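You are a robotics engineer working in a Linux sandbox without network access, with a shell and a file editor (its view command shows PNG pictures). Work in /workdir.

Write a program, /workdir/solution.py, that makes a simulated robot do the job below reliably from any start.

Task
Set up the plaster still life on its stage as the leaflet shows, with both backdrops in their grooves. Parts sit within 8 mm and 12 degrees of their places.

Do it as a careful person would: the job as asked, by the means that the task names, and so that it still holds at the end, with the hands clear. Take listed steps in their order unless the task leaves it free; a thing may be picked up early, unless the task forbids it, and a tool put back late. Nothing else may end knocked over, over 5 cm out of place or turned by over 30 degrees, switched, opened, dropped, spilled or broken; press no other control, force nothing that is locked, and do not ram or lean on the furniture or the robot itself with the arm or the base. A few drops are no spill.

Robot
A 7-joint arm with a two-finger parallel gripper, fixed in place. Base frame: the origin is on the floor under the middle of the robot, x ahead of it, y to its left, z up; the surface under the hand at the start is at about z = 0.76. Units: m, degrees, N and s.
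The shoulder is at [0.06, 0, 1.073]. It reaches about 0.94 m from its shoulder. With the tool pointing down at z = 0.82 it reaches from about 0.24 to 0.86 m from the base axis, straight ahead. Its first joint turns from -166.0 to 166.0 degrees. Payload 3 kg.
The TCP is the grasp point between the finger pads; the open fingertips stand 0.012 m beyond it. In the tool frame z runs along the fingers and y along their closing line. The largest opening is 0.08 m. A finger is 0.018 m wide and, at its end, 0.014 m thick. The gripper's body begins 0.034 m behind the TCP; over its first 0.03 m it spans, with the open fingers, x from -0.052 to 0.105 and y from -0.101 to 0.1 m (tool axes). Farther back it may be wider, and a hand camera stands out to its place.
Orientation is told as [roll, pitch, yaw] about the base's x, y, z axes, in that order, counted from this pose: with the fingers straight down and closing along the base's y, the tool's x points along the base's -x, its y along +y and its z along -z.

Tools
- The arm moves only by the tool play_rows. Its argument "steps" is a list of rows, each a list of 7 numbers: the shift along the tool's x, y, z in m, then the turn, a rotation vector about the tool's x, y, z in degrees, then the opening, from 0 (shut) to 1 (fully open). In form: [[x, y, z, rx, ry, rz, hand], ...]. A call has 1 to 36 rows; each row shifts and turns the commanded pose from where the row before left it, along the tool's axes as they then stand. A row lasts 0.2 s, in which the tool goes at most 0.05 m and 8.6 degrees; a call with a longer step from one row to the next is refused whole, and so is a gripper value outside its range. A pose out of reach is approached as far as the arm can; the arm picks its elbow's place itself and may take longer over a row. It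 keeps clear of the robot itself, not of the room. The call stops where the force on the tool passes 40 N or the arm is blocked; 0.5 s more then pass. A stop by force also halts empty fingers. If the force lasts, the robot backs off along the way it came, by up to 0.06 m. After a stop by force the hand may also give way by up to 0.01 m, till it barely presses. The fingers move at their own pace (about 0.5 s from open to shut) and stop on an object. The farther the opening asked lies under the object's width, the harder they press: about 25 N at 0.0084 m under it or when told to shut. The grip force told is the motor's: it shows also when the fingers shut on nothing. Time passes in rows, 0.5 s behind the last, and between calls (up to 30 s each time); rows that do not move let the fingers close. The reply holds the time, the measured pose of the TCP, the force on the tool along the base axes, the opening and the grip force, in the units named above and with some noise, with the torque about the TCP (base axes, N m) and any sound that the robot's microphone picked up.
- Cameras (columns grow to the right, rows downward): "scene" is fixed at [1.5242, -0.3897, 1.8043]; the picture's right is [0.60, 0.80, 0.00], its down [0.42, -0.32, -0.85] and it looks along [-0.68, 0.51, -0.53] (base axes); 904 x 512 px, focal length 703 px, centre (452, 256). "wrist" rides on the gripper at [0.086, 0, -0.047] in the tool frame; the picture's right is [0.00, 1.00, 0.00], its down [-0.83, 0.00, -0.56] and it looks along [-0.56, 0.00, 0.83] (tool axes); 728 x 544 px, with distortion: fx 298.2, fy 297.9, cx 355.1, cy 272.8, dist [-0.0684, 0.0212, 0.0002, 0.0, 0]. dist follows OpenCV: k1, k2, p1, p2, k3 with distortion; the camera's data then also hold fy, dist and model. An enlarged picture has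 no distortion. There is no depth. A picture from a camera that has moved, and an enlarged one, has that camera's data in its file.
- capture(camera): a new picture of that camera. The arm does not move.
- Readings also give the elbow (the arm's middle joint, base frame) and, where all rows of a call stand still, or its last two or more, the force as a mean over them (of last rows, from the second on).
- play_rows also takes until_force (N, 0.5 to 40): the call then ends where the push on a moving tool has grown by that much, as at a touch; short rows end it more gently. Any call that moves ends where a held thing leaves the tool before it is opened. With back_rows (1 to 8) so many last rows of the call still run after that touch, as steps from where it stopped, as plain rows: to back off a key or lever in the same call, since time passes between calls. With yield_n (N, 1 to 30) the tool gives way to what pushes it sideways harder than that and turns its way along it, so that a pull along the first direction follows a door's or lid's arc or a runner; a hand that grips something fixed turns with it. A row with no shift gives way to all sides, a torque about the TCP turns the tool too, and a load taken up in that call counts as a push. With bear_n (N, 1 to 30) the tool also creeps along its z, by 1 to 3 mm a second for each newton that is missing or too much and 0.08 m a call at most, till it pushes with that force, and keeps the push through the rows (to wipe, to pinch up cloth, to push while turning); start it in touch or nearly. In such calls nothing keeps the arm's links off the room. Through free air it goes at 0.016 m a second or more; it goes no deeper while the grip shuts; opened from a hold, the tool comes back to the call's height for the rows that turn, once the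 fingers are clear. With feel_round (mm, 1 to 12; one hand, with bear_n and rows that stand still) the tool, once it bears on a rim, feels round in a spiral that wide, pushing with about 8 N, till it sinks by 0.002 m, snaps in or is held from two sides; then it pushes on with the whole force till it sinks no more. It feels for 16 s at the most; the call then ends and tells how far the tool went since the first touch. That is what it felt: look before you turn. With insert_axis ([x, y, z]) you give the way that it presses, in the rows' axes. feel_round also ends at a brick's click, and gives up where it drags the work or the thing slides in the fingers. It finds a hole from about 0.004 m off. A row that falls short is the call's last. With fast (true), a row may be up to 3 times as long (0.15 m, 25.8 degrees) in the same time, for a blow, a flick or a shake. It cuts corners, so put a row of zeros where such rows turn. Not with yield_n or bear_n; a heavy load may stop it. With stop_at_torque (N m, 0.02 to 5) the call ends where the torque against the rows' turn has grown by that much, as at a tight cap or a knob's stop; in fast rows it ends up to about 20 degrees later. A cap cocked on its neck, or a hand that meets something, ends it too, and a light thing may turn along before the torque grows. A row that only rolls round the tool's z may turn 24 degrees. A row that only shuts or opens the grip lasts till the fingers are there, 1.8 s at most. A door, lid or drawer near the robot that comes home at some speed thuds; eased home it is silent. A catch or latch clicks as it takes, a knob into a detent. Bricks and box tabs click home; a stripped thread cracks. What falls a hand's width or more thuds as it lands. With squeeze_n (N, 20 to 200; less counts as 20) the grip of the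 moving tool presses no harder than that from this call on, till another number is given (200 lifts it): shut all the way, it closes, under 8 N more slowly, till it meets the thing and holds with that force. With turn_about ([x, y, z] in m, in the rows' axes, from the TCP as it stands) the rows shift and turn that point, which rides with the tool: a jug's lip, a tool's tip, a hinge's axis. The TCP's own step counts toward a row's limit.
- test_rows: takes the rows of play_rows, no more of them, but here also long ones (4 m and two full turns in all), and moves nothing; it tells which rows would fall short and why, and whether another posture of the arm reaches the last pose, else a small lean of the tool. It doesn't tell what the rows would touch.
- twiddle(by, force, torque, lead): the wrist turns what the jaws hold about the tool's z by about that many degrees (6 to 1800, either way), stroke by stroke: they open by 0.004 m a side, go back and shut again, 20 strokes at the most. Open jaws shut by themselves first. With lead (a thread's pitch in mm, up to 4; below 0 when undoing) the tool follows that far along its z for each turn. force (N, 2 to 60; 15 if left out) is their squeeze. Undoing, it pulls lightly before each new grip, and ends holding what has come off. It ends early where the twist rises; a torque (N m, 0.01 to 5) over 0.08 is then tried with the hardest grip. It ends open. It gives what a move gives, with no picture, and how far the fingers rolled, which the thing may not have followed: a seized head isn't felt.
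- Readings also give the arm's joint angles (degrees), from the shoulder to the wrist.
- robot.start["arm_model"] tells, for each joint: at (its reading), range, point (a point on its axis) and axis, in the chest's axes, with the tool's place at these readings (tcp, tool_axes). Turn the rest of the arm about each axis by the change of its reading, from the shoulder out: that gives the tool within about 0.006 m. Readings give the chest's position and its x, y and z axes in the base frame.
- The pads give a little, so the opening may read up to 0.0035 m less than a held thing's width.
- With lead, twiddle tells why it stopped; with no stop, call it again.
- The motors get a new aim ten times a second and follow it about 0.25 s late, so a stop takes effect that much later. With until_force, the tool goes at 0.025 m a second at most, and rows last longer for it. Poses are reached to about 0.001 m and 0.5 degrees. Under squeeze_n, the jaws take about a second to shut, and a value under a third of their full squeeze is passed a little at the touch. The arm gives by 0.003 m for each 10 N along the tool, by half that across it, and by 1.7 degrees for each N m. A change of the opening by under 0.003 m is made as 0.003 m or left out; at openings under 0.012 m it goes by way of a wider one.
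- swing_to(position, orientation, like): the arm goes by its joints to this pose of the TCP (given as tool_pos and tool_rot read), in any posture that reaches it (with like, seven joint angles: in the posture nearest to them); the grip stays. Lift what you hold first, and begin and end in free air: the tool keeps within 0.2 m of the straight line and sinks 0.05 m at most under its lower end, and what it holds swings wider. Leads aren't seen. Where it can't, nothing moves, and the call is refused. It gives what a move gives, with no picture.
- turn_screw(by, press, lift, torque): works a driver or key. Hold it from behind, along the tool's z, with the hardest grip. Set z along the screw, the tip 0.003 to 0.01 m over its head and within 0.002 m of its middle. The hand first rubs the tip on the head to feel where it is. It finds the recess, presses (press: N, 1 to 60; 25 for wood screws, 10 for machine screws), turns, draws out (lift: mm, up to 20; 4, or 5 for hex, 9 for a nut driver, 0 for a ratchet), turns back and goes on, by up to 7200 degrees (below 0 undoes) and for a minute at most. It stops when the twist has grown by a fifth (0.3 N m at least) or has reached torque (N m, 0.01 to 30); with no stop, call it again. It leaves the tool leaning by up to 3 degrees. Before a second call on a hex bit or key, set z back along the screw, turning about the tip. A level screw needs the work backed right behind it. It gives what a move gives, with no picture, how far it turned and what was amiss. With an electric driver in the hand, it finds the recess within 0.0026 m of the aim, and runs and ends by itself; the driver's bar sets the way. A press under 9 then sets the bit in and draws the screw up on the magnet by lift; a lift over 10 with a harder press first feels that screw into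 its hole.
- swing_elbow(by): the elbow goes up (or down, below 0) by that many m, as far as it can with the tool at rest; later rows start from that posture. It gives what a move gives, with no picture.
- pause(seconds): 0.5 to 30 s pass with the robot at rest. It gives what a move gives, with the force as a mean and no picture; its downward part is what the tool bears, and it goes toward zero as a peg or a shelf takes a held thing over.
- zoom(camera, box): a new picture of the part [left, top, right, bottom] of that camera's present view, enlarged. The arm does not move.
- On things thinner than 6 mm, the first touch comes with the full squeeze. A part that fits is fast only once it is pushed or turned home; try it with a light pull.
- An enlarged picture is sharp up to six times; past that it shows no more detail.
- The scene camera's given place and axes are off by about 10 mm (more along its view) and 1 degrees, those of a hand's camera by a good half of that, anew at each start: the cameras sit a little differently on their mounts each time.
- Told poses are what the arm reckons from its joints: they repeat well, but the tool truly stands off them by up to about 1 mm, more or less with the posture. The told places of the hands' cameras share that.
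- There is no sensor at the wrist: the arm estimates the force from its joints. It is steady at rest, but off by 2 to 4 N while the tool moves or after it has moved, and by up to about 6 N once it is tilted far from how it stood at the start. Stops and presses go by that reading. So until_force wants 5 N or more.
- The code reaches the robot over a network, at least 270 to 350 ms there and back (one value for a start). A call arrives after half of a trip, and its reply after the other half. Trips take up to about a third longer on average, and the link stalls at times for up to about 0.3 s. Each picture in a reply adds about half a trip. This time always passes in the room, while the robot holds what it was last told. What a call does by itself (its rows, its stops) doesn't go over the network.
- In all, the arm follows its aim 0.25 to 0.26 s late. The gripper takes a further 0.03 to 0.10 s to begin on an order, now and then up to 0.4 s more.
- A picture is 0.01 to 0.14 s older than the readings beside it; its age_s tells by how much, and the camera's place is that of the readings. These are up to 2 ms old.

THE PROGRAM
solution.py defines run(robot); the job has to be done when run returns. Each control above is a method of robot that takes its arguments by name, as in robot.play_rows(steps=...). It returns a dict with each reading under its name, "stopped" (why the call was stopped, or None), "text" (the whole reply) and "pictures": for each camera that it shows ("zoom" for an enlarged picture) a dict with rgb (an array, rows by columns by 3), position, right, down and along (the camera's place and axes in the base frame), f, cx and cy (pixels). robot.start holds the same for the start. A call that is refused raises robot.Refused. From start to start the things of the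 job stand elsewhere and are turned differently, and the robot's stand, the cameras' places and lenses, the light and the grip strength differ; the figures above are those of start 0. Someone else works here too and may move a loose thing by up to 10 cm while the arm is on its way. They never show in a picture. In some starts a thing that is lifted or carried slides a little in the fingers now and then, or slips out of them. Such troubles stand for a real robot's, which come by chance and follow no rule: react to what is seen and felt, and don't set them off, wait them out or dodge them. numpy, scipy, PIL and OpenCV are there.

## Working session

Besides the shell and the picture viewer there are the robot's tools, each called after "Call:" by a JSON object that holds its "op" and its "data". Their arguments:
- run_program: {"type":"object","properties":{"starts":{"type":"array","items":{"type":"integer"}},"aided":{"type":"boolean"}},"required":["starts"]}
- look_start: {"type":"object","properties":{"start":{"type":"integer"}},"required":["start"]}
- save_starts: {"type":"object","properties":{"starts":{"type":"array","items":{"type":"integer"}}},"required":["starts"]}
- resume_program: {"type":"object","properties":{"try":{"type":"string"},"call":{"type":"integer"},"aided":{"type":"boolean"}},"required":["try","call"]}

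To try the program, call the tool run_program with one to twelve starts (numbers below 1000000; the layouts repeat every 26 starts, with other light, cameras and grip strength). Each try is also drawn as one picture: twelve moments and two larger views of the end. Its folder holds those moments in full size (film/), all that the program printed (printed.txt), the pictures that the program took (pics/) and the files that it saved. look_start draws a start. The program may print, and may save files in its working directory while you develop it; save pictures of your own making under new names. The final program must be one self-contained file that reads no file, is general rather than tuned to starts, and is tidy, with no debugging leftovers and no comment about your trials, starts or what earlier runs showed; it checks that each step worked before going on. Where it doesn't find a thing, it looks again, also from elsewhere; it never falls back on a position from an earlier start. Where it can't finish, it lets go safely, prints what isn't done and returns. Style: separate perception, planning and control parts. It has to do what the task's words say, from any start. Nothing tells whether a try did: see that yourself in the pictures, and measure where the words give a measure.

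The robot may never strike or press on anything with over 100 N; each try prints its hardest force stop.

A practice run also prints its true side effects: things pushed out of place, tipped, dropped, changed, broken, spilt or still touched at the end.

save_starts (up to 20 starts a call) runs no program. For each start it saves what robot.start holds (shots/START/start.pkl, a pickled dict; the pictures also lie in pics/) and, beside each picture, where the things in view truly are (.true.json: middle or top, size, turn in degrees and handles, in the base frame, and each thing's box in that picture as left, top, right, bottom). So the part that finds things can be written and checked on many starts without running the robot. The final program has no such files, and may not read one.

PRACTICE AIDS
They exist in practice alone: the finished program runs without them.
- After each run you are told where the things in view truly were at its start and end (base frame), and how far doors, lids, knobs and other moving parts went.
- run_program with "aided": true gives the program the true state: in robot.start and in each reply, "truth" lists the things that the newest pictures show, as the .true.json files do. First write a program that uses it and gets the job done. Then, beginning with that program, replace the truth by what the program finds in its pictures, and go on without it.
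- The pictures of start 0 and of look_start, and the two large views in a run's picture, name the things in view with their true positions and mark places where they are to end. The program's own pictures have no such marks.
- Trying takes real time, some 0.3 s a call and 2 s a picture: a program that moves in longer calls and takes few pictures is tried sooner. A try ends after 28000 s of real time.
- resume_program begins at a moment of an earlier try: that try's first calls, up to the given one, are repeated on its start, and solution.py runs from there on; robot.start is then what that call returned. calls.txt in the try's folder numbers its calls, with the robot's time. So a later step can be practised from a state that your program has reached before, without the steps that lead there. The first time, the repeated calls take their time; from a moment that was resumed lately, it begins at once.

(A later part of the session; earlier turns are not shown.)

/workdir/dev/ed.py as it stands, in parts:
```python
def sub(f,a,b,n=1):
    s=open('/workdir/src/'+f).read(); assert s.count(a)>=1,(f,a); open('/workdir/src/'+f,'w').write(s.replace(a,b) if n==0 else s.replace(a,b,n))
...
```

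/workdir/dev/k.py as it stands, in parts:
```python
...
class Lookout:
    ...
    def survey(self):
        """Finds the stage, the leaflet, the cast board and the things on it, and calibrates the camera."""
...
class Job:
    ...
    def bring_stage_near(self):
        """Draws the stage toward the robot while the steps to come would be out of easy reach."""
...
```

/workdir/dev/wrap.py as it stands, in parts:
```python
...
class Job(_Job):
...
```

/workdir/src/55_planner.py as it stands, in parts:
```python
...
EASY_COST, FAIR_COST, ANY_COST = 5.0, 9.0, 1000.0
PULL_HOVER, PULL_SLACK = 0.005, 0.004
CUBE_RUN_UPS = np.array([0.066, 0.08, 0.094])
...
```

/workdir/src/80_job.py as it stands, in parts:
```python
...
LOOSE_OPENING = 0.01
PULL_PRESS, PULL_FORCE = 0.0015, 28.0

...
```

```bash
cd /workdir; cat src/60_arm.py src/70_lookout.py
```

```text
# ======================================================================================
# Control: the arm
# ======================================================================================

ROWS_PER_CALL = 36
BRISK, STEADY, SLOW, CREEP = 0.036, 0.02, 0.008, 0.0012
DEGREES_PER_METRE = 220.0
GUARD_FORCE, TOUCH_FORCE = 11.0, 6.0


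class Setback(Exception):
    """A step did not go as planned."""


class NoView(Setback):
    """The camera can't be brought to see a place."""


class Impasse(Exception):
    """The job can't be finished."""


def tool_pose(reply):
    return pose(Rotation.from_euler("xyz", reply["tool_rot"], degrees=True).as_matrix() @ DOWN, reply["tool_pos"])


def paced(start, path, step):
    """Poses along the path, one for each row, that speed up to the step and slow down again."""
    path = np.concatenate([start[None], np.reshape(path, (-1, 4, 4))])
    distance, angle = pose_gap(path[:-1], path[1:])
    along = np.concatenate([[0], np.cumsum(np.maximum(distance, angle / DEGREES_PER_METRE) + 1e-9)])
    n = int(np.ceil(along[-1] / step)) + 2 * (along[-1] > SLOW)
    speeds = np.minimum(np.minimum(np.arange(1, n + 1), np.arange(n, 0, -1)), 2)
    marks = np.minimum(np.cumsum(speeds) / speeds.sum() * along[-1], along[-1])
    return pose(Slerp(along, Rotation.from_matrix(path[:, :3, :3]))(marks).as_matrix(),
                np.stack([np.interp(marks, along, p) for p in path[:, :3, 3].T], 1))


class Arm:
    """Moves the tool through poses in the base frame, and keeps the latest readings."""

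    def __init__(self, robot):
        self.robot = robot
        self.hand = 1.0
        self._note(robot.start)

    def _note(self, reply):
        self.reply = reply
        self.tool, self.joints = tool_pose(reply), unmirrored(np.array(reply["joint angles"], float))
        self.opening, self.force = reply["finger_gap"], np.array(reply["ft_force"], float)

    def play(self, poses, **options):
        """One row for each pose; gives the reason if the arm was stopped on the way."""
        steps = inverse(np.concatenate([self.tool[None], poses[:-1]])) @ poses
        turns = Rotation.from_matrix(steps[:, :3, :3]).as_rotvec(degrees=True)
        rows = np.column_stack([steps[:, :3, 3], turns, np.full(len(steps), self.hand)]).tolist()
        for first in range(0, len(rows), ROWS_PER_CALL):
            try:
                self._note(self.robot.play_rows(steps=rows[first:first + ROWS_PER_CALL], **options))
            except self.robot.Refused as refusal:
                return str(refusal)
            if self.reply["stopped"]:
                return self.reply["stopped"]
        return None

    def follow(self, legs, step, **options):
        """Goes along the legs of a way, with one step or one for each leg; gives the reason if it was stopped."""
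        poses = [self.tool[None]]
        for leg, leg_step in zip(legs, np.resize(step, len(legs))):
            poses.append(paced(poses[-1][-1], leg, leg_step))
        return self.play(np.concatenate(poses[1:]), **options)

    def move(self, legs, step, **options):
        """Goes along a way that should be free."""
        stopped = self.follow(legs, step, **options)
        if stopped:
            raise Setback(f"the arm was stopped: {stopped}")

    def settle(self, T, distance=0.0006, angle=0.15):
        """Goes the last bit to a pose, till the readings agree with it."""
        for _ in range(2):
            if np.all(np.array(pose_gap(self.tool, T)) < [distance, angle]):
                return
            self.play(np.concatenate([paced(self.tool, T, SLOW), [T, T]]))

    def set_opening(self, opening):
        hand = float(np.clip(opening / FULL_OPENING, 0, 1))
        if hand != self.hand:
            self.hand = hand
            self.play(np.array([self.tool] * 3))

    def loosen(self, opening, T):
        """Opens the fingers while going to a pose close by."""
        self.hand = opening / FULL_OPENING
        self.play(np.concatenate([self.tool[None], paced(self.tool, T, 0.004), [T, T]]), until_force=2 * GUARD_FORCE)

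    def lower(self, level, beyond):
        """Goes straight down, slowly near the level, till something is touched or it is that far below the level.

        Tells whether something was touched."""
        for _ in range(2):
            here = self.tool[2, 3]
            legs = [shifted(self.tool, (min(z, here) - here) * UP) for z in (level + 0.008, level - beyond)]
            touched = self.follow(legs, [2 * CREEP, CREEP], until_force=TOUCH_FORCE)
            if not touched or self.tool[2, 3] < level + 0.004:
                break
        return bool(touched)


class Eyes:
    """Takes pictures with the hand camera."""

    def __init__(self, robot, arm):
        self.robot, self.arm = robot, arm
        self.camera = Camera(robot.start["pictures"]["wrist"], arm.tool)

    def wide(self):
        picture = self.robot.capture(camera="wrist")["pictures"]["wrist"]
        return View(picture, self.camera, self.arm.tool, self.arm.opening)

    def close(self, points, border=0.01):
        """An enlarged picture that takes in the points, as far as they are in view."""
        camera = self.camera
        local = apply(inverse(self.arm.tool @ camera.mount @ camera.error), points)
        depth = np.maximum(local[:, 2:], 0.01)
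        pixels, margin = camera.centre + camera.f * local[:, :2] / depth, camera.f * border / depth
        low = np.clip((pixels - margin).min(0), 0, camera.size)
        high = np.clip((pixels + margin).max(0), 0, camera.size)
        size = camera.size * np.clip(((high - low) / camera.size).max(), 1 / 5, 0.99)
        corner = np.clip((low + high - size) / 2, 0, camera.size - size)
        box = [int(value) for value in (*corner, *(corner + size))]
        picture = self.robot.zoom(camera="wrist", box=box)["pictures"]["zoom"]
        return View(picture, camera, self.arm.tool, self.arm.opening)


class Mover:
    """Takes the hand, and what it holds, along free routes."""

    def __init__(self, arm, navigator):
        self.arm, self.navigator, self.scene = arm, navigator, navigator.scene

    def _try_to_go(self, goal, q_near, stop_above=False):
        q_goal = self.navigator.kinematics.solve(goal, q_near)[0][0]
        legs = self.navigator.route(self.arm.tool, self.arm.joints, goal, q_goal, self.navigator.load(self.arm.opening))
        if legs is not None:
            self.arm.move(legs[:2] if stop_above else legs, [STEADY, STEADY if self.scene.held else BRISK, STEADY])
        return legs is not None

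    def go(self, stance, height, stop_above=False):
        """Goes to a height above a stance, or only to where the way down to it begins."""
        if not self._try_to_go(shifted(stance.tool, height * way_out(stance.tool)), stance.joints, stop_above):
            raise Setback("there is no free route")

    def face(self, camera, target, sights, distance, roll=None):
        """Brings the camera to look at the target; tells whether that could be done."""
        load = self.navigator.load(self.arm.opening)
        stances = self.navigator.viewpoints(camera, target, sights, distance, self.arm.joints, load, roll)
        return any(self._try_to_go(stance.tool, stance.joints) for stance in islice(stances, 3))

    def slide(self, T, step=SLOW):
        """Goes straight to a pose near the things, and gives up if it meets anything."""
        self.arm.move([between(self.arm.tool, T, 0.01, 5)], step, until_force=GUARD_FORCE)

    def rise(self, height):
        self.arm.follow([shifted(self.arm.tool, height * way_out(self.arm.tool))], SLOW)


# ======================================================================================
# Looking about: keeps the scene up to date
# ======================================================================================

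# The support that a fit must have for the thing to count as seen.
SUPPORT = {"stage": 0.34, "board": 0.33, "leaflet": 0.22, **dict.fromkeys(BACKDROPS, 0.35), **dict.fromkeys(PARTS, 0.43)}
STAGED_SUPPORT = {"cube": 0.3, "cone": 0.31, "tube": 0.4, "ball": 0.42, "prism": 0.42}

# How the camera leans (outward, sideways), how far off it is and how the wrist is turned.
CALIBRATION_VIEWS = ((0.9, 0.0, 0.45, 0), (0.55, 0.45, 0.36, 70), (0.5, -0.45, 0.36, -80),
                     (0.1, 0.0, 0.3, -170), (0.3, 0.4, 0.3, -120))


class Lookout:
    """Moves the camera about, and puts what it finds into the scene."""

    def __init__(self, eyes, mover):
        self.eyes, self.mover, self.camera = eyes, mover, eyes.camera
        self.navigator, self.scene = mover.navigator, mover.scene

    def points_of(self, name):
        points = SHAPES[name].points
        return apply(self.scene.poses[name], points[::len(points) // 40])

    def screens(self, *without):
        screens, held = self.scene.screens(without), self.scene.held
        return screens + SCREENS[held.name].moved(self.mover.arm.tool @ held.pose) if held else screens

    # ---------------------------------------------------------------- taking pictures

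    def views_of(self, points, count, distance, border, earlier, without=(), normal=None):
        """Enlarged pictures of the points, from sides unlike the earlier lines of sight; those are added to."""
        views, target = [], points.mean(0)
        for _ in range(count):
            sights = self.navigator.open_sights(points, distance, self.scene.screens(without), earlier, normal)
            if self.mover.face(self.camera, target, sights, distance):
                views.append(self.eyes.close(points, border))
                earlier.append(unit(target - views[-1].eye))
        if not views:
            raise NoView("there is no place to look from")
        return views

    def views_round(self, centre, radius, count, earlier):
        """Pictures of the table round a point."""
        points = np.append(centre[:2], BOARD_TOP) + np.vstack([ring(radius, 0.02, 12), ring(radius / 2, 0.02, 8)])
        views = self.views_of(points, count, 0.22 + 0.8 * radius, 0.0, earlier)
        self.note_table(views)
        return views

    def overviews(self, azimuths):
        """Wide pictures from high up, toward each of these sides in turn."""
        for azimuth in azimuths:
            target = 0.62 * turn(UP, azimuth) @ EX + TABLE * UP
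            if self.mover.face(self.camera, target, self.navigator.sights_about(target, 0.25, 0), 0.66, roll=0):
                yield self.eyes.wide()

    def note_table(self, views):
        scene, things = self.scene, self.scene.solids()[1:]
        for view in views:
            near = np.linalg.norm(TABLE_CELLS - view.eye, axis=1) < 1.0
            scene.times_seen[near] += view.sees(TABLE_CELLS[near], things)
            scene.times_bare[near] += shows_cloth(view, TABLE_CELLS[near])
        scene.bare |= (scene.times_bare > 0) | (things.distance(TABLE_CELLS) < 0.002)

    # ---------------------------------------------------------------- the first look

    def survey(self):
        """Finds the stage, the leaflet, the cast board and the things on it, and calibrates the camera."""
        views = []
        for view in self.overviews((75, 30, 52, 0, -45, 120, -95, 160)):
            views.append(view)
            if len(views) > 1 and self.find_layout(views):
                break
        else:
            raise Impasse("the stage, the cast board and the leaflet were not all found")
        self.calibrate()
        self.scene.put("leaflet", find_leaflet(views)[0])
        self.scene.move_base("board", find_base("board", BACKDROPS, views)[0])
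        self.note_table(views)
        self.look_round(self.scene.poses["board"][:3, 3], 0.3, 4)

    def find_layout(self, views):
        """Whether the views, of a camera not yet calibrated, show the stage, the leaflet and the cast board."""
        gauge_colours(self.camera, views[0])
        stage, _ = find_base("stage", (), views)
        support = max(best_fit(OUTLINES["stage"], stage @ jolts(0.01), [view], COARSE[1:], FREE[[0, 1, 2, 5]])[1]
                      for view in views)
        trace("overview stage", support)
        if support < SUPPORT["stage"]:
            return False
        gauge_colours_on_stage(self.camera, stage, views)
        (leaflet, leaflet_support), (board, board_support) = find_leaflet(views), find_base("board", BACKDROPS, views)
        trace("overview", leaflet_support, board_support)
        if leaflet_support < SUPPORT["leaflet"] or board_support < SUPPORT["board"] / 3:
            return False
        self.scene.poses.update(stage=stage, leaflet=leaflet, board=board)
        self.scene.poses.update({name: self.scene.slots(name)[1] for name in BACKDROPS})
        return True

    def calibrate(self):
        for _ in range(3):
            stage, views = self.scene.poses["stage"], []
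            for out, side, distance, roll in CALIBRATION_VIEWS:
                sights = self.navigator.sights_about(stage[:3, 3], out, side)
                if self.mover.face(self.camera, stage[:3, 3], sights, distance, roll):
                    views.append(self.eyes.close(self.points_of("stage"), 0.02))
            stage, support = calibrate(self.camera, stage, views)
            trace("calibration", support, len(views), self.camera.error[:3, 3] * 1000)
            if support > 0.55:
                self.scene.put("stage", stage)
                gauge_colours_on_stage(self.camera, stage, views)
                self.note_table(views)
                return
            self.camera.error = np.eye(4)
            self.scene.put("stage", find_base("stage", (), list(self.overviews((70, 45, 20))), near=stage)[0])
        raise Impasse("the camera could not be calibrated")

    # ---------------------------------------------------------------- following the things

    def plate_screens(self, name):
        """What may hide a backdrop's edges: its foot may be down in a groove."""
        return sum((BASES[base].moved(self.scene.poses[base]) for base in BASES), self.screens(name))

    def fit_loose(self, name, guesses, views):
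        stage, solids = self.scene.poses["stage"], self.scene.solids([name])
        return fit_loose_backdrop(name, guesses, stage, views, self.screens(name), solids)

    def fit(self, name, views):
        """The pose of a thing that should be near where it was, and its support as a share of what it needs."""
        T, screens, needed = self.scene.poses[name], self.screens(name), SUPPORT[name]
        if name in BASES:
            T, support = follow_base(name, T, views, screens)
        elif name in BACKDROPS and self.scene.slot_of(name) is not None:
            T, support = fit_in_slot(name, self.scene.slot_of(name), views, self.plate_screens(name))
        elif name in BACKDROPS:
            T, support = self.fit_loose(name, T @ jolts(0.006), views)
        elif self.scene.staged(name) is not None:
            T, support = follow_staged_part(name, self.scene.staged(name), views, screens)
            needed = STAGED_SUPPORT[name]
        else:
            freedom = FREE if len(views) > 1 else ON_LEVEL
            T, support = follow_part(name, T, views, screens, self.scene.solids([name]), freedom)
        return T, support / needed

    def follow(self, name, views, least=1.0):
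        """Measures a thing anew; tells whether it is there, and else puts its place in doubt."""
        T, share = self.fit(name, views)
        old = self.scene.poses[name]
        trace("follow", name, len(views), share, (T - old)[:3, 3] * 1000, misplacement(name, T, old)[1] if name in PLACES else pose_gap(T, old)[1])
        if share < least:
            self.scene.doubted.add(name)
        elif name in BASES:
            self.scene.move_base(name, T)
        else:
            self.scene.put(name, T)
        return self.scene.knows(name)

    def shows(self, name, views, least):
        return name in self.scene.poses and shown(name, self.scene.poses[name], views, self.screens(name)) > least

    def views_needed(self, name):
        """How many views' worth of its edges it takes to measure a thing."""
        if name in BACKDROPS:
            return 1.5
        bears = any(below == name and self.scene.knows(above) and self.scene.staged(above) is not None
                    for above, below in RESTS_ON.items())
        return 0.7 if bears else 1.2

    def review(self, views, names, bases=tuple(BASES)):
        """Measures the stage, the cast board and the named things, if the views show them; gives those borne out."""
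        for base in bases:
            if self.shows(base, views, 0.9) and not self.follow(base, views):
                self.search_base(base)
        return [name for name in names if self.shows(name, views, self.views_needed(name)) and self.follow(name, views)]

    def confirm(self, name):
        """Checks a thing from where the hand is, and if in doubt from elsewhere; tells whether it is where it was.

        If so, the hand ends where it began."""
        before, arm = self.scene.poses[name], self.mover.arm
        views, here = [self.eyes.close(self.points_of(name), 0.02)], Stance(0.0, arm.tool, arm.joints, None)
        least_shown, least_share = (0.3, 1.0) if name in BASES else (0.6, 0.75)
        if not self.shows(name, views, least_shown) or self.follow(name, views, least_share):
            return True
        (self.search_base if name in BASES else self.examine)(name)
        if pose_gap(before, self.scene.poses[name])[0] > 0.004:
            return False
        self.mover.go(here, 0.0)
        return True

    def examine(self, name):
        """Measures a backdrop or a part from close by, and looks for it if it isn't where it was."""
        earlier = []
        for _ in range(4):
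            if name not in self.scene.poses or (name in BACKDROPS and name in self.scene.doubted):
                self.hunt(name)
            T = self.scene.poses[name]
            distance, normal = (0.36, T[:3, 1]) if name in BACKDROPS else (0.27, None)
            views = self.views_of(self.points_of(name), 2, distance, 0.07, earlier, [name], normal)
            neighbours = [other for other in PARTS
                          if other != name and self.scene.knows(other) and self.scene.staged(other) is None]
            if name in self.review(views, [name] + neighbours):
                return
            if name in PARTS:
                self.search_parts(views, T[:3, 3], 0.12, 3)
            if not self.scene.knows(name):
                self.hunt(name)
        raise Setback(f"the {name} could not be made out")

    # ---------------------------------------------------------------- searching

    def search_base(self, base):
        """Looks for the stage or the cast board round where it was, then all over."""
        old = self.scene.poses[base]
        riders = self.scene.riders(base)
        for attempt in range(3):
            views = self.views_round(old[:3, 3], 0.26, 2 + attempt, []) if attempt < 2 else list(self.overviews((75, 40, 5)))
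            standing = [name for name in riders if name in BACKDROPS]
            T, support = find_base(base, standing, views, self.screens(*riders), near=old)
            trace("search", base, support, (T - old)[:2, 3] * 1000)
            if support > 0.7 * SUPPORT[base]:
                self.scene.move_base(base, T)
                self.follow(base, views, 0.0)
                return
        raise Impasse(f"the {base} was not found")

    def search_parts(self, views, centre, radius, extra_spots):
        """Finds in the views the parts whose places are not known."""
        held = self.scene.held.name if self.scene.held else None
        missing = {name for name in PARTS if not self.scene.knows(name) and name != held}
        if not missing:
            return
        spots = plaster_spots(views, centre, radius, self.screens(), self.scene.solids())
        for spot in spots[self.scene.table_margin(spots) > -0.02][:len(missing) + extra_spots]:
            if missing and self.scene.screens(["leaflet"]).distance(spot) > 0.005:
                name, T, support = identify_part(spot, views, self.screens(), self.scene.solids())
                trace("spot", name, support, T[:3, 3])
                if support > SUPPORT[name] + (0 if name in missing else 0.12) and name != held:
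                    self.scene.put(name, T)
                    missing.discard(name)

    def search_backdrop(self, name, views, centre, radius):
        """Looks for a backdrop in both of its grooves, and then wherever it may have fallen."""
        screens = self.plate_screens(name)
        fits = [fit_in_slot(name, slot, views, screens) for slot in self.scene.slots(name)
                if shown(name, slot, views, screens) > 1.0]
        guesses = loose_backdrop_guesses(name, views, centre, radius, screens)
        guesses = guesses[self.scene.table_margin(guesses[:, :3, 3]) > -0.03][:60]
        if len(guesses):
            T, support = self.fit_loose(name, guesses, views)
            fits.append((T, 0.8 * support))
        T, support = max(fits, key=lambda fit: fit[1], default=(None, 0.0))
        trace("loose", name, [round(f[1], 2) for f in fits], T is not None and (T[:3, 3], angle_between(T[:3, 1], UP)))
        if support > SUPPORT[name]:
            self.scene.put(name, T)

    def look_round(self, centre, radius, count, earlier=None):
        """Checks all that is round a point, and finds what is missing there."""
        views = self.views_round(centre, radius, count, [] if earlier is None else earlier)
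        self.review(views, BACKDROPS)
        for name in self.scene.doubted & set(BACKDROPS):
            self.search_backdrop(name, views, centre, radius)
        self.review(views, PARTS, bases=())
        self.search_parts(views, centre, 1.2 * radius, 8)

    def look_back(self, point):
        """After a setback with the hand at this point: checks the stage or the cast board, whichever is nearer."""
        base = min(BASES, key=lambda base: np.linalg.norm(self.scene.poses[base][:3, 3] - point))
        self.mover.arm.set_opening(FULL_OPENING)
        with suppress(NoView):
            self.look_round(self.scene.poses[base][:3, 3], 0.25, 3)

    def hunt(self, name):
        """Looks for a thing round where it was, then round the board, the stage and the leaflet."""
        board, stage, leaflet = (self.scene.poses[thing][:3, 3] for thing in ("board", "stage", "leaflet"))
        areas = [(self.scene.poses[name][:3, 3], 0.17 if name in PARTS else 0.24)] if name in self.scene.poses else []
        areas += [(stage, 0.23), (board, 0.26), ((board + stage) / 2, 0.18), (leaflet, 0.24),
                  (1.5 * board - 0.5 * stage, 0.18), (1.7 * stage - 0.7 * board, 0.26)]
        earlier = [[] for _ in areas]
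        for k in list(range(len(areas))) * 2:
            with suppress(NoView):
                self.look_round(*areas[k], 3, earlier[k])
            if self.scene.knows(name):
                return
        raise Impasse(f"the {name} was not found")

    def inspect(self):
        """Looks over the whole stage, and closely at whatever that doesn't bear out."""
        points = np.vstack([self.points_of(name) for name in PARTS])
        views = self.views_of(points, 3, 0.36, 0.09, [], PARTS)
        borne_out = self.review(views, PLACES)
        for name in PLACES:
            if name not in borne_out:
                self.examine(name)
```

```bash
cd /workdir/dev; cat x.sh mk.sh head.py wrap.py; echo ------; cat wrap_drop.py; echo -----; cat w1.py; ls
```

```text
cd /workdir; sh dev/mk.sh; cat dev/k.py dev/$1 > solution.py
cd /workdir; cat dev/head.py src/[1-8]*.py > dev/k.py
import numpy as np, cv2, time, pickle, json
from collections import namedtuple
from contextlib import suppress
from copy import deepcopy
from functools import lru_cache
from itertools import islice, product
from scipy import ndimage
from scipy.sparse import csr_matrix
from scipy.spatial import ConvexHull
from scipy.spatial.transform import Rotation, Slerp
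def trace(*a): pass


import inspect as _inspect, traceback as _tb
_LOG=[]; _STATE={'t':0,'calls':0}
def _fmt(x):
    if isinstance(x,np.ndarray): return np.array2string(x,precision=3 if np.abs(x).max()<1.5 else 1,suppress_small=True,separator=',').replace(' ','')
    if isinstance(x,(float,np.floating)): return '%.3g'%x
    if isinstance(x,(tuple,list)): return '('+','.join(map(_fmt,x))+')'
    return str(x)[:90]
def trace(*a): _STATE['f'].write('%4d %4.0fs '%(_STATE['calls'],_STATE['t'])+' '.join(map(_fmt,a))+'\n'); _STATE['f'].flush()
CAP=1700
class _Cap(Exception): pass
class _Proxy:
    def __init__(s,r): s.r=r; s.start=r.start; s.Refused=r.Refused
    def __getattr__(s,n):
        def call(**kw):
            rep=getattr(s.r,n)(**kw); _STATE['calls']+=1; _STATE['t']=rep.get('time_s',_STATE['t']); job=_STATE['job']
            if n not in('capture','zoom') and 'joint angles' in rep: _STATE['j'].write('%d %s %s\n'%(_STATE['calls'],np.round(rep['joint angles']).astype(int).tolist(),rep['tool_pos'])); _STATE['j'].flush()
            if n in('capture','zoom'):
                _LOG.append(dict(call=_STATE['calls'],who=[f.function for f in _inspect.stack(0)[1:7]],tool=job.arm.tool,opening=job.arm.opening,truth=rep.get('truth'),
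                    poses=dict(job.scene.poses),held=job.scene.held and tuple(job.scene.held)[:2],doubted=set(job.scene.doubted),camera=dict(job.lookout.camera.__dict__)))
            elif rep.get('stopped') and 'as much as was asked' not in rep['stopped']: trace('STOP',rep['stopped'])
            if _STATE['t']>CAP: trace('CAP'); raise _Cap()
            return rep
        return call
_Job=Job; _run=run
class Job(_Job):
    def __init__(s,robot): _STATE['job']=s; super().__init__(robot)
_print=print
def print(*a): _print(*a); trace('PRINT',*a)
def run(robot):
    _STATE['f']=open('trace.txt','w'); _STATE['j']=open('joints.txt','w'); t0=time.time()
    try: _run(_Proxy(robot))
    except _Cap: pass
    except Exception: _STATE['f'].write(_tb.format_exc()); raise
    finally:
        trace('real',time.time()-t0,'cpu',time.process_time()); sc=_STATE['job'].scene; pickle.dump((_LOG,(sc.bare,sc.times_seen,sc.times_bare)),open('log.pkl','wb'))
------

def _arm_drop(self, names, rng, seen=set()):
    """the first carry of each named thing loses it"""
    arm=self.arm; play=arm.play
    def dropping(poses,**o):
        h=self.scene.held
        if h and h.name in names and h.name not in seen and len(poses)>12 and not o and _inspect.stack(0)[3].function=='_try_to_go':
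            seen.add(h.name); k=int(rng.integers(1,len(poses)-2)); play(poses[:k])
            trace('DROP',h.name,k,len(poses),arm.tool[:3,3]); arm.hand=(arm.opening+0.008)/0.08
            play(poses[k:k+2]); arm.set_opening(0.0)
            return 'dropped by the drill'
        return play(poses,**o)
    arm.play=dropping
def _seed(self): return np.random.default_rng(int(abs(self.arm.reply['arm_model']['tcp'][0])*1e6+self.lookout.camera.f*1000)%100000+SALT)
-----
SALT=1
def _truth(self,name):
    self.lookout.eyes.wide()
    t=_LOG[-1]['truth']
    if isinstance(t,dict): t=[x for v in t.values() for x in (v if isinstance(v,list) else [])]
    return [x for x in t if isinstance(x,dict) and name in x.get('name','')]
_jrun=Job.run
def _drill(self):
    rng=_seed(self); name=list(BACKDROPS)[int(rng.random()<0.5)]; _arm_drop(self,[name],rng)
    survey=self.lookout.survey; todo=self.to_do; pry=self.hands.pry
    def first():
        survey(); self.bring_stage_near(); self.to_do=lambda:[n for n in todo() if n in BACKDROPS] if name in todo() else []
    def prying(n,plan):
        pry(n,plan); T=self.arm.tool@self.scene.held.pose
        for t in _truth(self,n): trace('INHAND off in tool',(np.array(t['centre'])-T[:3,3])@self.arm.tool[:3,:3]*1000,'tilt',t['tilt'],angle_between(T[:3,2],UP))
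    self.lookout.survey=first; self.lookout.inspect=lambda:None; self.hands.pry=prying
    globals()['MOST_SETBACKS']=3
    _jrun(self)
Job.run=_drill
a.txt
b.txt
b_base.py
b_base2.py
b_bd.py
b_leaf.py
b_lik.py
b_loose.py
b_one.py
b_rank.py
b_seat.py
b_spots.py
b_st.py
base2.txt
basic.py
bench.py
chk.py
collect.py
colp.py
colp2.py
cols.pkl
cols.py
d1.py
d2.py
data.py
draw.py
e.py
e1.py
e2.py
e3.py
e4.py
e5.py
e6.py
e7.py
ed.py
f2.py
f3.py
f4.py
fallen.py
hand.png
handview.py
head.py
k.py
k_old.py
lastpics.py
leaf.png
lg.py
m1.py
mk.sh
o0.txt
o1.txt
p1.py
p2.py
pics.py
q1.py
q2.py
q3.py
q4.py
s.png
s_seat.py
scenes0.png
scenes18.png
scenes9.png
seat.txt
sheet.py
show.py
slides.py
st.pkl
st.py
stage_mean.npy
stage_rect.png
t.py
t13.py
t_cal.py
t_model.py
t_over.py
t_parts.py
t_place.py
t_push.py
t_wish.py
tr.py
truth.py
w.py
w1.py
wrap.py
wrap_drop.py
wrap_ins.py
wrap_slide.py
x.sh
x1.py
x2.py
x3.py
```

```bash
cd /workdir/dev; cat ed.py; python - <<'E'
from ed import *
sub('../src/55_planner.py','PULL_HOVER, PULL_SLACK = 0.005, 0.004','PULL_HOVER, PULL_SLACK = 0.005, 0.007')
sub('../src/80_job.py','PULL_PRESS, PULL_FORCE = 0.0015, 28.0','PULL_PRESS, PULL_FORCE = 0.006, 36.0')
E
grep -n "stage pull\|hooked\|drawn\|search stage\|wish" ../runs/026_start*/trace.txt | head -60; grep -n "stage pull\|hooked\|drawn\|search stage\|wish" ../runs/027_start{1,5}/trace.txt | head -40
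```

```text
def sub(f,a,b,n=1):
    s=open('/workdir/src/'+f).read(); assert s.count(a)>=1,(f,a); open('/workdir/src/'+f,'w').write(s.replace(a,b) if n==0 else s.replace(a,b,n))
def cut(f,a,b,new):
    s=open('/workdir/src/'+f).read(); i=s.index(a); j=s.index(b,i); open('/workdir/src/'+f,'w').write(s[:i]+new+s[j:])
../runs/027_start1/trace.txt:15:  23   73s wish [-0.023,-0.03,0.]
../runs/027_start1/trace.txt:16:  23   73s stage pull 1.47 [-25.8,-33.1,0.] 28 47
../runs/027_start1/trace.txt:18:  28  120s hooked -0.458 [-0.7,-1.1,-0.1]
../runs/027_start1/trace.txt:19:  29  124s drawn None [1.9,4.6,6.2]
../runs/027_start1/trace.txt:20:  34  137s search stage 0.623 [-1.3,-2.2]
../runs/027_start1/trace.txt:22:  34  137s wish [-0.023,-0.03,0.]
../runs/027_start1/trace.txt:23:  34  137s stage pull 1.25 [-16.9,-39.9,0.] 28 49.4
../runs/027_start1/trace.txt:25:  39  172s hooked -0.758 [-2.,0.8,3.3]
../runs/027_start1/trace.txt:26:  40  177s drawn None [1.2,7.3,7.7]
../runs/027_start1/trace.txt:27:  45  189s search stage 0.64 [-2.4,-3.9]
../runs/027_start1/trace.txt:29:  45  189s wish [-0.017,-0.021,0.]
../runs/027_start1/trace.txt:30:  45  189s stage pull 0.929 [-19.1,-24.4,0.] 28 53.6
../runs/027_start1/trace.txt:32:  50  229s hooked -0.758 [-1.9,1.2,2.]
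../runs/027_start1/trace.txt:33:  51  232s drawn None [0.8,2.5,6.2]
../runs/027_start1/trace.txt:34:  56  244s search stage 0.642 [-1.1,-1.8]
../runs/027_start1/trace.txt:36:  56  244s wish [-0.017,-0.021,0.]
../runs/027_start1/trace.txt:37:  56  244s stage pull 0.848 [-19.1,-24.4,0.] 28 54.9
../runs/027_start1/trace.txt:39:  60  272s hooked -0.958 [-3.7,-0.6,0.8]
../runs/027_start1/trace.txt:40:  61  276s drawn None [-0.5,3.2,5.9]
../runs/027_start1/trace.txt:41:  66  287s search stage 0.655 [-1.6,-2.]
../runs/027_start1/trace.txt:43:  66  287s wish [-0.017,-0.021,0.]
../runs/027_start1/trace.txt:44:  66  287s stage pull 0.748 [-19.1,-24.4,0.] 28 56.7
../runs/027_start1/trace.txt:46:  70  322s hooked -0.458 [-2.1,-1.4,2.5]
../runs/027_start1/trace.txt:47:  71  325s drawn None [-0.6,0.7,5.7]
../runs/027_start1/trace.txt:48:  76  338s search stage 0.642 [-1.208,-1.385]
../runs/027_start1/trace.txt:50:  76  338s wish [-0.01,-0.013,0.]
../runs/027_start1/trace.txt:51:  76  338s stage pull 0.683 [-12.3,-15.8,0.] 28 58.1
../runs/027_start1/trace.txt:53:  80  370s hooked -0.558 [-2.7,0.,1.5]
../runs/027_start1/trace.txt:54:  81  373s drawn None [-0.4,2.6,5.1]
../runs/027_start1/trace.txt:55:  86  385s search stage 0.647 [-1.3,-1.8]
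../runs/027_start1/trace.txt:57:  86  385s wish [-0.01,-0.013,0.]
../runs/027_start1/trace.txt:58:  86  385s stage pull 0.617 [-12.3,-15.8,0.] 28 59.8
../runs/027_start1/trace.txt:60:  90  413s hooked -0.558 [-0.9,-1.2,4.7]
../runs/027_start1/trace.txt:61:  91  415s drawn None [-0.1,2.5,3.5]
../runs/027_start1/trace.txt:62:  96  428s search stage 0.635 [-0.954,-1.271]
../runs/027_start1/trace.txt:64:  96  428s wish [-0.01,-0.013,0.]
../runs/027_start1/trace.txt:65:  96  428s stage pull 0.58 [-12.3,-15.8,0.] 28 60.9
../runs/027_start1/trace.txt:67: 100  452s hooked -0.958 [-2.7,-0.1,3.]
../runs/027_start1/trace.txt:68: 101  455s drawn None [0.2,2.3,5.4]
../runs/027_start1/trace.txt:69: 106  467s search stage 0.636 [-0.986,-1.096]
```

```bash
cd /workdir/dev; cat > w2.py <<'E'
CAP=420
def _drill(self):
    self.lookout.survey(); self.bring_stage_near()
Job.run=_drill
E
cat wrap.py w2.py > w.py; sh x.sh w.py
```

```text
(no output)
```

Call:
{"op": "run_program", "data": {"starts": [1,5,13,18,19,52,53,57], "aided": true}}

```text
start 1: the program ran to its end; ended at 154 s after 44 calls; force stops 0; side effects: none; picture: runs/028_start1/film.png
truly, at the start (base frame, m): still-life stage middle [0.523, 0.591, 0.769], turned -146.0 degrees; wide backdrop middle [0.144, 0.664, 0.834], turned -3.0 degrees; narrow backdrop middle [0.265, 0.62, 0.834], turned -3.0 degrees; plaster cube middle [0.135, 0.464, 0.791], turned 93.0 degrees; plaster tube middle [-0.047, 0.582, 0.78], turned 92.0 degrees; plaster cone middle [-0.053, 0.525, 0.771], turned 28.0 degrees; plaster ball middle [0.251, 0.525, 0.798], turned -122.0 degrees; plaster prism middle [0.105, 0.545, 0.802], turned 128.0 degrees
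truly, at the end (base frame, m): still-life stage middle [0.505, 0.572, 0.769], turned -147.0 degrees; wide backdrop middle [0.144, 0.664, 0.834], turned -3.0 degrees; narrow backdrop middle [0.265, 0.62, 0.834], turned -3.0 degrees; plaster cube middle [0.135, 0.464, 0.791], turned 93.0 degrees; plaster tube middle [-0.047, 0.582, 0.78], turned 92.0 degrees; plaster cone middle [-0.053, 0.525, 0.771], turned 28.0 degrees; plaster ball middle [0.251, 0.525, 0.798], turned -122.0 degrees; plaster prism middle [0.105, 0.545, 0.802], turned 128.0 degrees; cast board middle [0.185, 0.585, 0.768], turned -3.0 degrees; still-life leaflet middle [0.268, 0.84, 0.893], turned 0.0 degrees
truly, parts that move: sharpener crank turns from 0 (shut) to 360 (open) degrees: 0 at the start, 0 to 0 on the way, 0 at the end; plain ear cup turns from 0 (shut) to 95 (open) degrees: 0 at the start, 0 to 0 on the way, 0 at the end; eraser case lid turns from 0 (shut) to 120 (open) degrees: -0 at the start, -0 to -0 on the way, -0 at the end; keyed ear cup turns from 0 (shut) to 95 (open) degrees: 0 at the start, 0 to 0 on the way, 0 at the end
Not done: wide backdrop, narrow backdrop, cube, tube, cone, ball, prism.

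start 5: the program ran to its end; ended at 149 s after 44 calls; force stops 0; side effects: none; picture: runs/028_start5/film.png
truly, at the start (base frame, m): still-life stage middle [0.577, 0.605, 0.769], turned 175.0 degrees; wide backdrop middle [0.175, 0.681, 0.834], turned 0.0 degrees; narrow backdrop middle [0.298, 0.643, 0.834], turned 0.0 degrees; plaster cube middle [0.18, 0.553, 0.8], turned 0.0 degrees; plaster tube middle [0.072, 0.627, 0.81], turned 86.0 degrees; plaster cone middle [0.087, 0.553, 0.816], turned -33.0 degrees; plaster ball middle [0.325, 0.545, 0.798], turned -92.0 degrees; plaster prism middle [0.25, 0.532, 0.802], turned -119.0 degrees; cast board middle [0.22, 0.605, 0.768], turned 0.0 degrees
truly, at the end (base frame, m): still-life stage middle [0.595, 0.546, 0.769], turned 178.0 degrees; wide backdrop middle [0.175, 0.681, 0.834], turned 0.0 degrees; narrow backdrop middle [0.298, 0.643, 0.834], turned 0.0 degrees; plaster cube middle [0.18, 0.553, 0.8], turned 0.0 degrees; plaster tube middle [0.072, 0.627, 0.81], turned 86.0 degrees; plaster cone middle [0.087, 0.553, 0.816], turned -33.0 degrees; plaster ball middle [0.325, 0.545, 0.798], turned -92.0 degrees; plaster prism middle [0.25, 0.532, 0.802], turned -119.0 degrees
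truly, parts that move: sharpener crank turns from 0 (shut) to 360 (open) degrees: 0 at the start, 0 to 0 on the way, 0 at the end; eraser case lid turns from 0 (shut) to 120 (open) degrees: -0 at the start, -0 to -0 on the way, -0 at the end; plain ear cup turns from 0 (shut) to 95 (open) degrees: 0 at the start, 0 to 0 on the way, 0 at the end
Not done: wide backdrop, narrow backdrop, cube, tube, cone, ball, prism.

start 13: the program ran to its end; ended at 66 s after 23 calls; force stops 0; side effects: none; picture: runs/028_start13/film.png
truly, at the start (base frame, m): still-life stage middle [0.554, 0.593, 0.769], turned -7.0 degrees; wide backdrop middle [0.175, 0.677, 0.834], turned 1.0 degrees; narrow backdrop middle [0.299, 0.64, 0.834], turned 1.0 degrees; plaster cube middle [0.307, 0.57, 0.8], turned 169.0 degrees; plaster tube middle [0.117, 0.635, 0.81], turned -169.0 degrees; plaster cone middle [0.099, 0.568, 0.816], turned -30.0 degrees; plaster ball middle [0.378, 0.538, 0.798], turned -176.0 degrees; plaster prism middle [0.338, 0.693, 0.802], turned 148.0 degrees
truly, at the end (base frame, m): still-life stage middle [0.554, 0.593, 0.769], turned -7.0 degrees; wide backdrop middle [0.175, 0.677, 0.834], turned 1.0 degrees; narrow backdrop middle [0.299, 0.64, 0.834], turned 1.0 degrees; plaster cube middle [0.307, 0.57, 0.8], turned 169.0 degrees; plaster tube middle [0.117, 0.635, 0.81], turned -169.0 degrees; plaster cone middle [0.099, 0.568, 0.816], turned -30.0 degrees; plaster ball middle [0.378, 0.538, 0.798], turned -176.0 degrees; plaster prism middle [0.338, 0.693, 0.802], turned 148.0 degrees; still-life leaflet middle [0.318, 0.84, 0.893], turned 0.0 degrees; cast board middle [0.221, 0.601, 0.768], turned 1.0 degrees
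truly, parts that move: sharpener crank turns from 0 (shut) to 360 (open) degrees: 0 at the start, 0 to 0 on the way, 0 at the end
Not done: wide backdrop, narrow backdrop, cube, tube, cone, ball, prism.

start 18: the program ran to its end; ended at 152 s after 44 calls; force stops 1, the hardest at 40 N; side effects: none; picture: runs/028_start18/film.png
truly, at the start (base frame, m): still-life stage middle [0.48, 0.685, 0.769], turned -167.0 degrees; wide backdrop middle [0.082, 0.764, 0.834], turned 6.0 degrees; narrow backdrop middle [0.208, 0.739, 0.834], turned 6.0 degrees; plaster cube middle [0.141, 0.638, 0.8], turned 105.0 degrees; plaster tube middle [0.035, 0.687, 0.81], turned -1.0 degrees; plaster cone middle [0.021, 0.597, 0.816], turned -84.0 degrees; plaster ball middle [0.29, 0.681, 0.798], turned -173.0 degrees; plaster prism middle [0.101, 0.707, 0.802], turned 24.0 degrees; cast board middle [0.134, 0.693, 0.768], turned 6.0 degrees
truly, at the end (base frame, m): still-life stage middle [0.465, 0.653, 0.769], turned -167.0 degrees; wide backdrop middle [0.082, 0.764, 0.834], turned 6.0 degrees; narrow backdrop middle [0.208, 0.739, 0.834], turned 6.0 degrees; plaster cube middle [0.141, 0.638, 0.8], turned 105.0 degrees; plaster tube middle [0.035, 0.687, 0.81], turned -1.0 degrees; plaster cone middle [0.021, 0.597, 0.816], turned -84.0 degrees; plaster ball middle [0.29, 0.681, 0.798], turned -173.0 degrees; plaster prism middle [0.101, 0.707, 0.802], turned 24.0 degrees; cast board middle [0.134, 0.693, 0.768], turned 6.0 degrees; still-life leaflet middle [0.218, 0.94, 0.893], turned 0.0 degrees
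truly, parts that move: sharpener crank turns from 0 (shut) to 360 (open) degrees: 0 at the start, 0 to 0 on the way, 0 at the end; eraser case lid turns from 0 (shut) to 120 (open) degrees: -0 at the start, -0 to -0 on the way, -0 at the end; plain ear cup turns from 0 (shut) to 95 (open) degrees: 0 at the start, 0 to 0 on the way, 0 at the end
Not done: wide backdrop, narrow backdrop, cube, tube, cone, ball, prism.

start 19: the program ran to its end; ended at 112 s after 34 calls; force stops 0; side effects: none; picture: runs/028_start19/film.png
truly, at the start (base frame, m): still-life stage middle [0.653, 0.541, 0.769], turned 14.0 degrees; wide backdrop middle [0.219, 0.644, 0.834], turned 2.0 degrees; narrow backdrop middle [0.343, 0.609, 0.834], turned 2.0 degrees; plaster cube middle [0.227, 0.579, 0.8], turned -102.0 degrees; plaster tube middle [0.148, 0.578, 0.81], turned 2.0 degrees; plaster cone middle [0.207, 0.4, 0.771], turned 12.0 degrees; plaster ball middle [0.134, 0.402, 0.782], turned 8.0 degrees; plaster prism middle [0.302, 0.487, 0.802], turned 20.0 degrees; cast board middle [0.266, 0.569, 0.768], turned 2.0 degrees
truly, at the end (base frame, m): still-life stage middle [0.633, 0.523, 0.769], turned 14.0 degrees; wide backdrop middle [0.219, 0.644, 0.834], turned 2.0 degrees; narrow backdrop middle [0.343, 0.609, 0.834], turned 2.0 degrees; plaster cube middle [0.227, 0.579, 0.8], turned -102.0 degrees; plaster tube middle [0.148, 0.578, 0.81], turned 2.0 degrees; plaster cone middle [0.207, 0.4, 0.771], turned 12.0 degrees; plaster ball middle [0.134, 0.402, 0.782], turned 8.0 degrees; plaster prism middle [0.302, 0.487, 0.802], turned 20.0 degrees; still-life leaflet middle [0.318, 0.79, 0.893], turned 0.0 degrees; cast board middle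 [0.266, 0.569, 0.768], turned 2.0 degrees
truly, parts that move: plain ear cup turns from 0 (shut) to 95 (open) degrees: 0 at the start, 0 to 0 on the way, 0 at the end; sharpener crank turns from 0 (shut) to 360 (open) degrees: 0 at the start, 0 to 0 on the way, 0 at the end; eraser case lid turns from 0 (shut) to 120 (open) degrees: -0 at the start, -0 to -0 on the way, -0 at the end
Not done: wide backdrop, narrow backdrop, cube, tube, cone, ball, prism.

start 52: the program ran to its end; ended at 112 s after 34 calls; force stops 0; side effects: none; picture: runs/028_start52/film.png
truly, at the start (base frame, m): still-life stage middle [0.625, 0.501, 0.769], turned -75.0 degrees; wide backdrop middle [0.122, 0.567, 0.834], turned 6.0 degrees; narrow backdrop middle [0.248, 0.542, 0.834], turned 6.0 degrees; plaster cube middle [0.175, 0.434, 0.8], turned -19.0 degrees; plaster tube middle [0.017, 0.511, 0.81], turned 66.0 degrees; plaster cone middle [-0.044, 0.396, 0.771], turned 87.0 degrees; plaster ball middle [0.267, 0.448, 0.798], turned 104.0 degrees; plaster prism middle [0.139, 0.511, 0.802], turned -5.0 degrees
truly, at the end (base frame, m): still-life stage middle [0.621, 0.497, 0.769], turned -75.0 degrees; wide backdrop middle [0.122, 0.567, 0.834], turned 6.0 degrees; narrow backdrop middle [0.248, 0.542, 0.834], turned 6.0 degrees; plaster cube middle [0.175, 0.434, 0.8], turned -19.0 degrees; plaster tube middle [0.017, 0.511, 0.81], turned 66.0 degrees; plaster cone middle [-0.044, 0.396, 0.771], turned 87.0 degrees; plaster ball middle [0.267, 0.448, 0.798], turned 104.0 degrees; plaster prism middle [0.139, 0.511, 0.802], turned -5.0 degrees; still-life leaflet middle [0.268, 0.74, 0.893], turned 0.0 degrees; eraser case lid middle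 [0.52, 0.847, 0.787], turned to -0.0 degrees (shut 0.0, open 120.0); eraser case middle [0.52, 0.85, 0.773], turned 0.0 degrees; folding headphones middle [0.788, 0.768, 0.784], turned 0.0 degrees; plain ear cup middle [0.801, 0.73, 0.801], turned to 0.0 degrees (shut 0.0, open 95.0)
truly, parts that move: plain ear cup turns from 0 (shut) to 95 (open) degrees: 0 at the start, 0 to 0 on the way, 0 at the end; sharpener crank turns from 0 (shut) to 360 (open) degrees: 0 at the start, 0 to 0 on the way, 0 at the end; keyed ear cup turns from 0 (shut) to 95 (open) degrees: 0 at the start, 0 to 0 on the way, 0 at the end; eraser case lid turns from 0 (shut) to 120 (open) degrees: -0 at the start, -0 to -0 on the way, -0 at the end
Not done: wide backdrop, narrow backdrop, cube, tube, cone, ball, prism.

start 53: the program ran to its end; ended at 159 s after 44 calls; force stops 0; side effects: none; picture: runs/028_start53/film.png
truly, at the start (base frame, m): still-life stage middle [0.523, 0.591, 0.769], turned -146.0 degrees; wide backdrop middle [0.144, 0.664, 0.834], turned -3.0 degrees; narrow backdrop middle [0.265, 0.62, 0.834], turned -3.0 degrees; plaster cube middle [0.135, 0.464, 0.791], turned 93.0 degrees; plaster tube middle [-0.047, 0.582, 0.78], turned 92.0 degrees; plaster cone middle [-0.053, 0.525, 0.771], turned 28.0 degrees; plaster ball middle [0.251, 0.525, 0.798], turned -122.0 degrees; plaster prism middle [0.105, 0.545, 0.802], turned 128.0 degrees; cast board middle [0.185, 0.585, 0.768], turned -3.0 degrees
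truly, at the end (base frame, m): still-life stage middle [0.503, 0.57, 0.769], turned -148.0 degrees; wide backdrop middle [0.144, 0.664, 0.834], turned -3.0 degrees; narrow backdrop middle [0.265, 0.62, 0.834], turned -3.0 degrees; plaster cube middle [0.135, 0.464, 0.791], turned 93.0 degrees; plaster tube middle [-0.047, 0.582, 0.78], turned 92.0 degrees; plaster cone middle [-0.053, 0.525, 0.771], turned 28.0 degrees; plaster ball middle [0.251, 0.525, 0.798], turned -122.0 degrees; plaster prism middle [0.105, 0.545, 0.802], turned 128.0 degrees; still-life leaflet middle [0.268, 0.84, 0.893], turned 0.0 degrees; cast board middle [0.185, 0.585, 0.768], turned -3.0 degrees
truly, parts that move: sharpener crank turns from 0 (shut) to 360 (open) degrees: 0 at the start, 0 to 0 on the way, 0 at the end; plain ear cup turns from 0 (shut) to 95 (open) degrees: 0 at the start, 0 to 0 on the way, 0 at the end; eraser case lid turns from 0 (shut) to 120 (open) degrees: -0 at the start, -0 to -0 on the way, -0 at the end; keyed ear cup turns from 0 (shut) to 95 (open) degrees: 0 at the start, 0 to 0 on the way, 0 at the end
Not done: wide backdrop, narrow backdrop, cube, tube, cone, ball, prism.

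start 57: the program ran to its end; ended at 147 s after 45 calls; force stops 0; side effects: none; picture: runs/028_start57/film.png
truly, at the start (base frame, m): still-life stage middle [0.577, 0.605, 0.769], turned 175.0 degrees; wide backdrop middle [0.175, 0.681, 0.834], turned 0.0 degrees; narrow backdrop middle [0.298, 0.643, 0.834], turned 0.0 degrees; plaster cube middle [0.18, 0.553, 0.8], turned 0.0 degrees; plaster tube middle [0.072, 0.627, 0.81], turned 86.0 degrees; plaster cone middle [0.087, 0.553, 0.816], turned -33.0 degrees; plaster ball middle [0.325, 0.545, 0.798], turned -92.0 degrees; plaster prism middle [0.25, 0.532, 0.802], turned -119.0 degrees; cast board middle [0.22, 0.605, 0.768], turned 0.0 degrees
truly, at the end (base frame, m): still-life stage middle [0.546, 0.57, 0.769], turned 178.0 degrees; wide backdrop middle [0.175, 0.681, 0.834], turned 0.0 degrees; narrow backdrop middle [0.298, 0.643, 0.834], turned 0.0 degrees; plaster cube middle [0.18, 0.553, 0.8], turned 0.0 degrees; plaster tube middle [0.072, 0.627, 0.81], turned 86.0 degrees; plaster cone middle [0.087, 0.553, 0.816], turned -33.0 degrees; plaster ball middle [0.325, 0.545, 0.798], turned -92.0 degrees; plaster prism middle [0.25, 0.532, 0.802], turned -119.0 degrees
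truly, parts that move: sharpener crank turns from 0 (shut) to 360 (open) degrees: 0 at the start, 0 to 0 on the way, 0 at the end; eraser case lid turns from 0 (shut) to 120 (open) degrees: -0 at the start, -0 to -0 on the way, -0 at the end; plain ear cup turns from 0 (shut) to 95 (open) degrees: 0 at the start, 0 to 0 on the way, 0 at the end
Not done: wide backdrop, narrow backdrop, cube, tube, cone, ball, prism.
```

```bash
cd /workdir; for s in 1 5 18 19 52 53 57; do echo == $s; grep "stage pull\|hooked\|drawn\|search stage\|wish\|STOP" runs/028_start$s/trace.txt | cut -c1-150; done
```

```text
== 1
  23   66s wish [-0.023,-0.03,0.]
  23   66s stage pull 1.42 [-27.7,-35.5,0.] 28 47.5
  28  100s hooked -0.458 [-2.5,-0.4,3.8]
  29  105s drawn None [4.,5.3,8.5]
  34  117s search stage 0.63 [-9.2,-10.7]
  34  117s wish [-0.01,-0.013,0.]
  34  117s stage pull 0.713 [-14.1,-18.2,0.] 28 57.5
  38  138s hooked -0.358 [-4.1,0.6,3.9]
  39  141s drawn None [3.6,6.,9.5]
  44  153s search stage 0.622 [-6.6,-8.1]
  44  153s wish None
== 5
  23   63s wish [-0.032,-0.037,0.]
  23   63s stage pull 0.25 [-36.4,-42.5,0.] 20 102
  28   91s hooked -0.322 [0.1,1.5,0.1]
  29   97s drawn None [-1.8,3.2,3.6]
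  34  110s search stage 0.695 [37.4,-54.4]
  34  110s wish [-0.011,-0.011,0.]
  34  110s stage pull 0.25 [-29.6,0.1,0.] 20 110
  38  132s hooked -0.422 [-0.8,2.5,-1.2]
  39  136s drawn None [4.7,1.4,9.1]
  44  149s search stage 0.707 [-17.7,-5.]
  44  149s wish None
== 18
  23   68s wish [-0.02,-0.032,0.]
  23   68s stage pull 0.25 [-23.5,-38.4,0.] 20 99.8
  28  100s hooked -0.81 [0.2,-2.7,2.6]
  29  103s STOP stopped in row 12: the force on the tool passed its limit at 40 N (the readings are from a
  29  103s drawn stopped in row 12: the force on the tool passed its limit at 40 N (the readings are from a [2.7,-0.3,2.1]
  34  114s search stage 0.725 [-9.7,-16.2]
  34  114s wish [-0.008,-0.014,0.]
  34  114s stage pull 0.25 [-12.,-19.6,0.] 20 105
  38  135s hooked -0.322 [0.3,-2.7,1.5]
  39  138s drawn None [5.9,5.4,8.6]
  44  151s search stage 0.696 [-5.8,-15.5]
  44  151s wish None
== 19
  23   66s wish [-0.02,-0.018,0.]
  23   66s stage pull 0.25 [-25.2,-22.8,0.] 20 108
  28   94s hooked -0.222 [0.5,0.2,0.9]
  29   99s drawn None [4.8,6.,7.7]
  34  111s search stage 0.718 [-20.,-19.3]
  34  111s wish None
== 52
  23   68s wish [-0.012,-0.011,0.]
  23   68s stage pull 0.52 [-17.2,-15.2,0.] 28 63.5
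  28   94s hooked -0.758 [1.8,0.,-0.4]
  29   97s drawn None [6.1,5.,6.9]
  34  111s search stage 0.69 [-3.4,-4.1]
  34  111s wish None
== 53
  23   65s wish [-0.023,-0.03,0.]
  23   65s stage pull 1.45 [-27.7,-35.4,0.] 28 47.3
  28  102s hooked -0.658 [0.1,-1.2,1.7]
  29  107s drawn None [6.3,5.1,8.5]
  34  120s search stage 0.779 [-7.5,-8.8]
  34  120s wish [-0.017,-0.021,0.]
  34  120s stage pull 0.769 [-20.9,-26.8,0.] 28 56.3
  38  143s hooked -0.958 [0.4,-2.,1.3]
  39  147s drawn None [7.1,4.7,9.3]
  44  158s search stage 0.747 [-10.3,-11.9]
  44  158s wish None
== 57
  23   63s wish [-0.032,-0.037,0.]
  23   63s stage pull 0.25 [-36.5,-42.5,0.] 20 102
  28   90s hooked -1.82 [-0.5,-0.5,1.2]
  29   96s drawn None [-0.5,0.6,-0.6]
  34  108s search stage 0.664 [-10.,-13.7]
  34  108s wish [-0.018,-0.021,0.]
  34  108s stage pull 0.25 [-22.1,-25.8,0.] 20 106
  39  131s hooked -1.71 [0.1,0.9,1.8]
  40  135s drawn None [5.4,7.5,7.8]
  45  146s search stage 0.728 [-20.6,-22.]
  45  146s wish None
```

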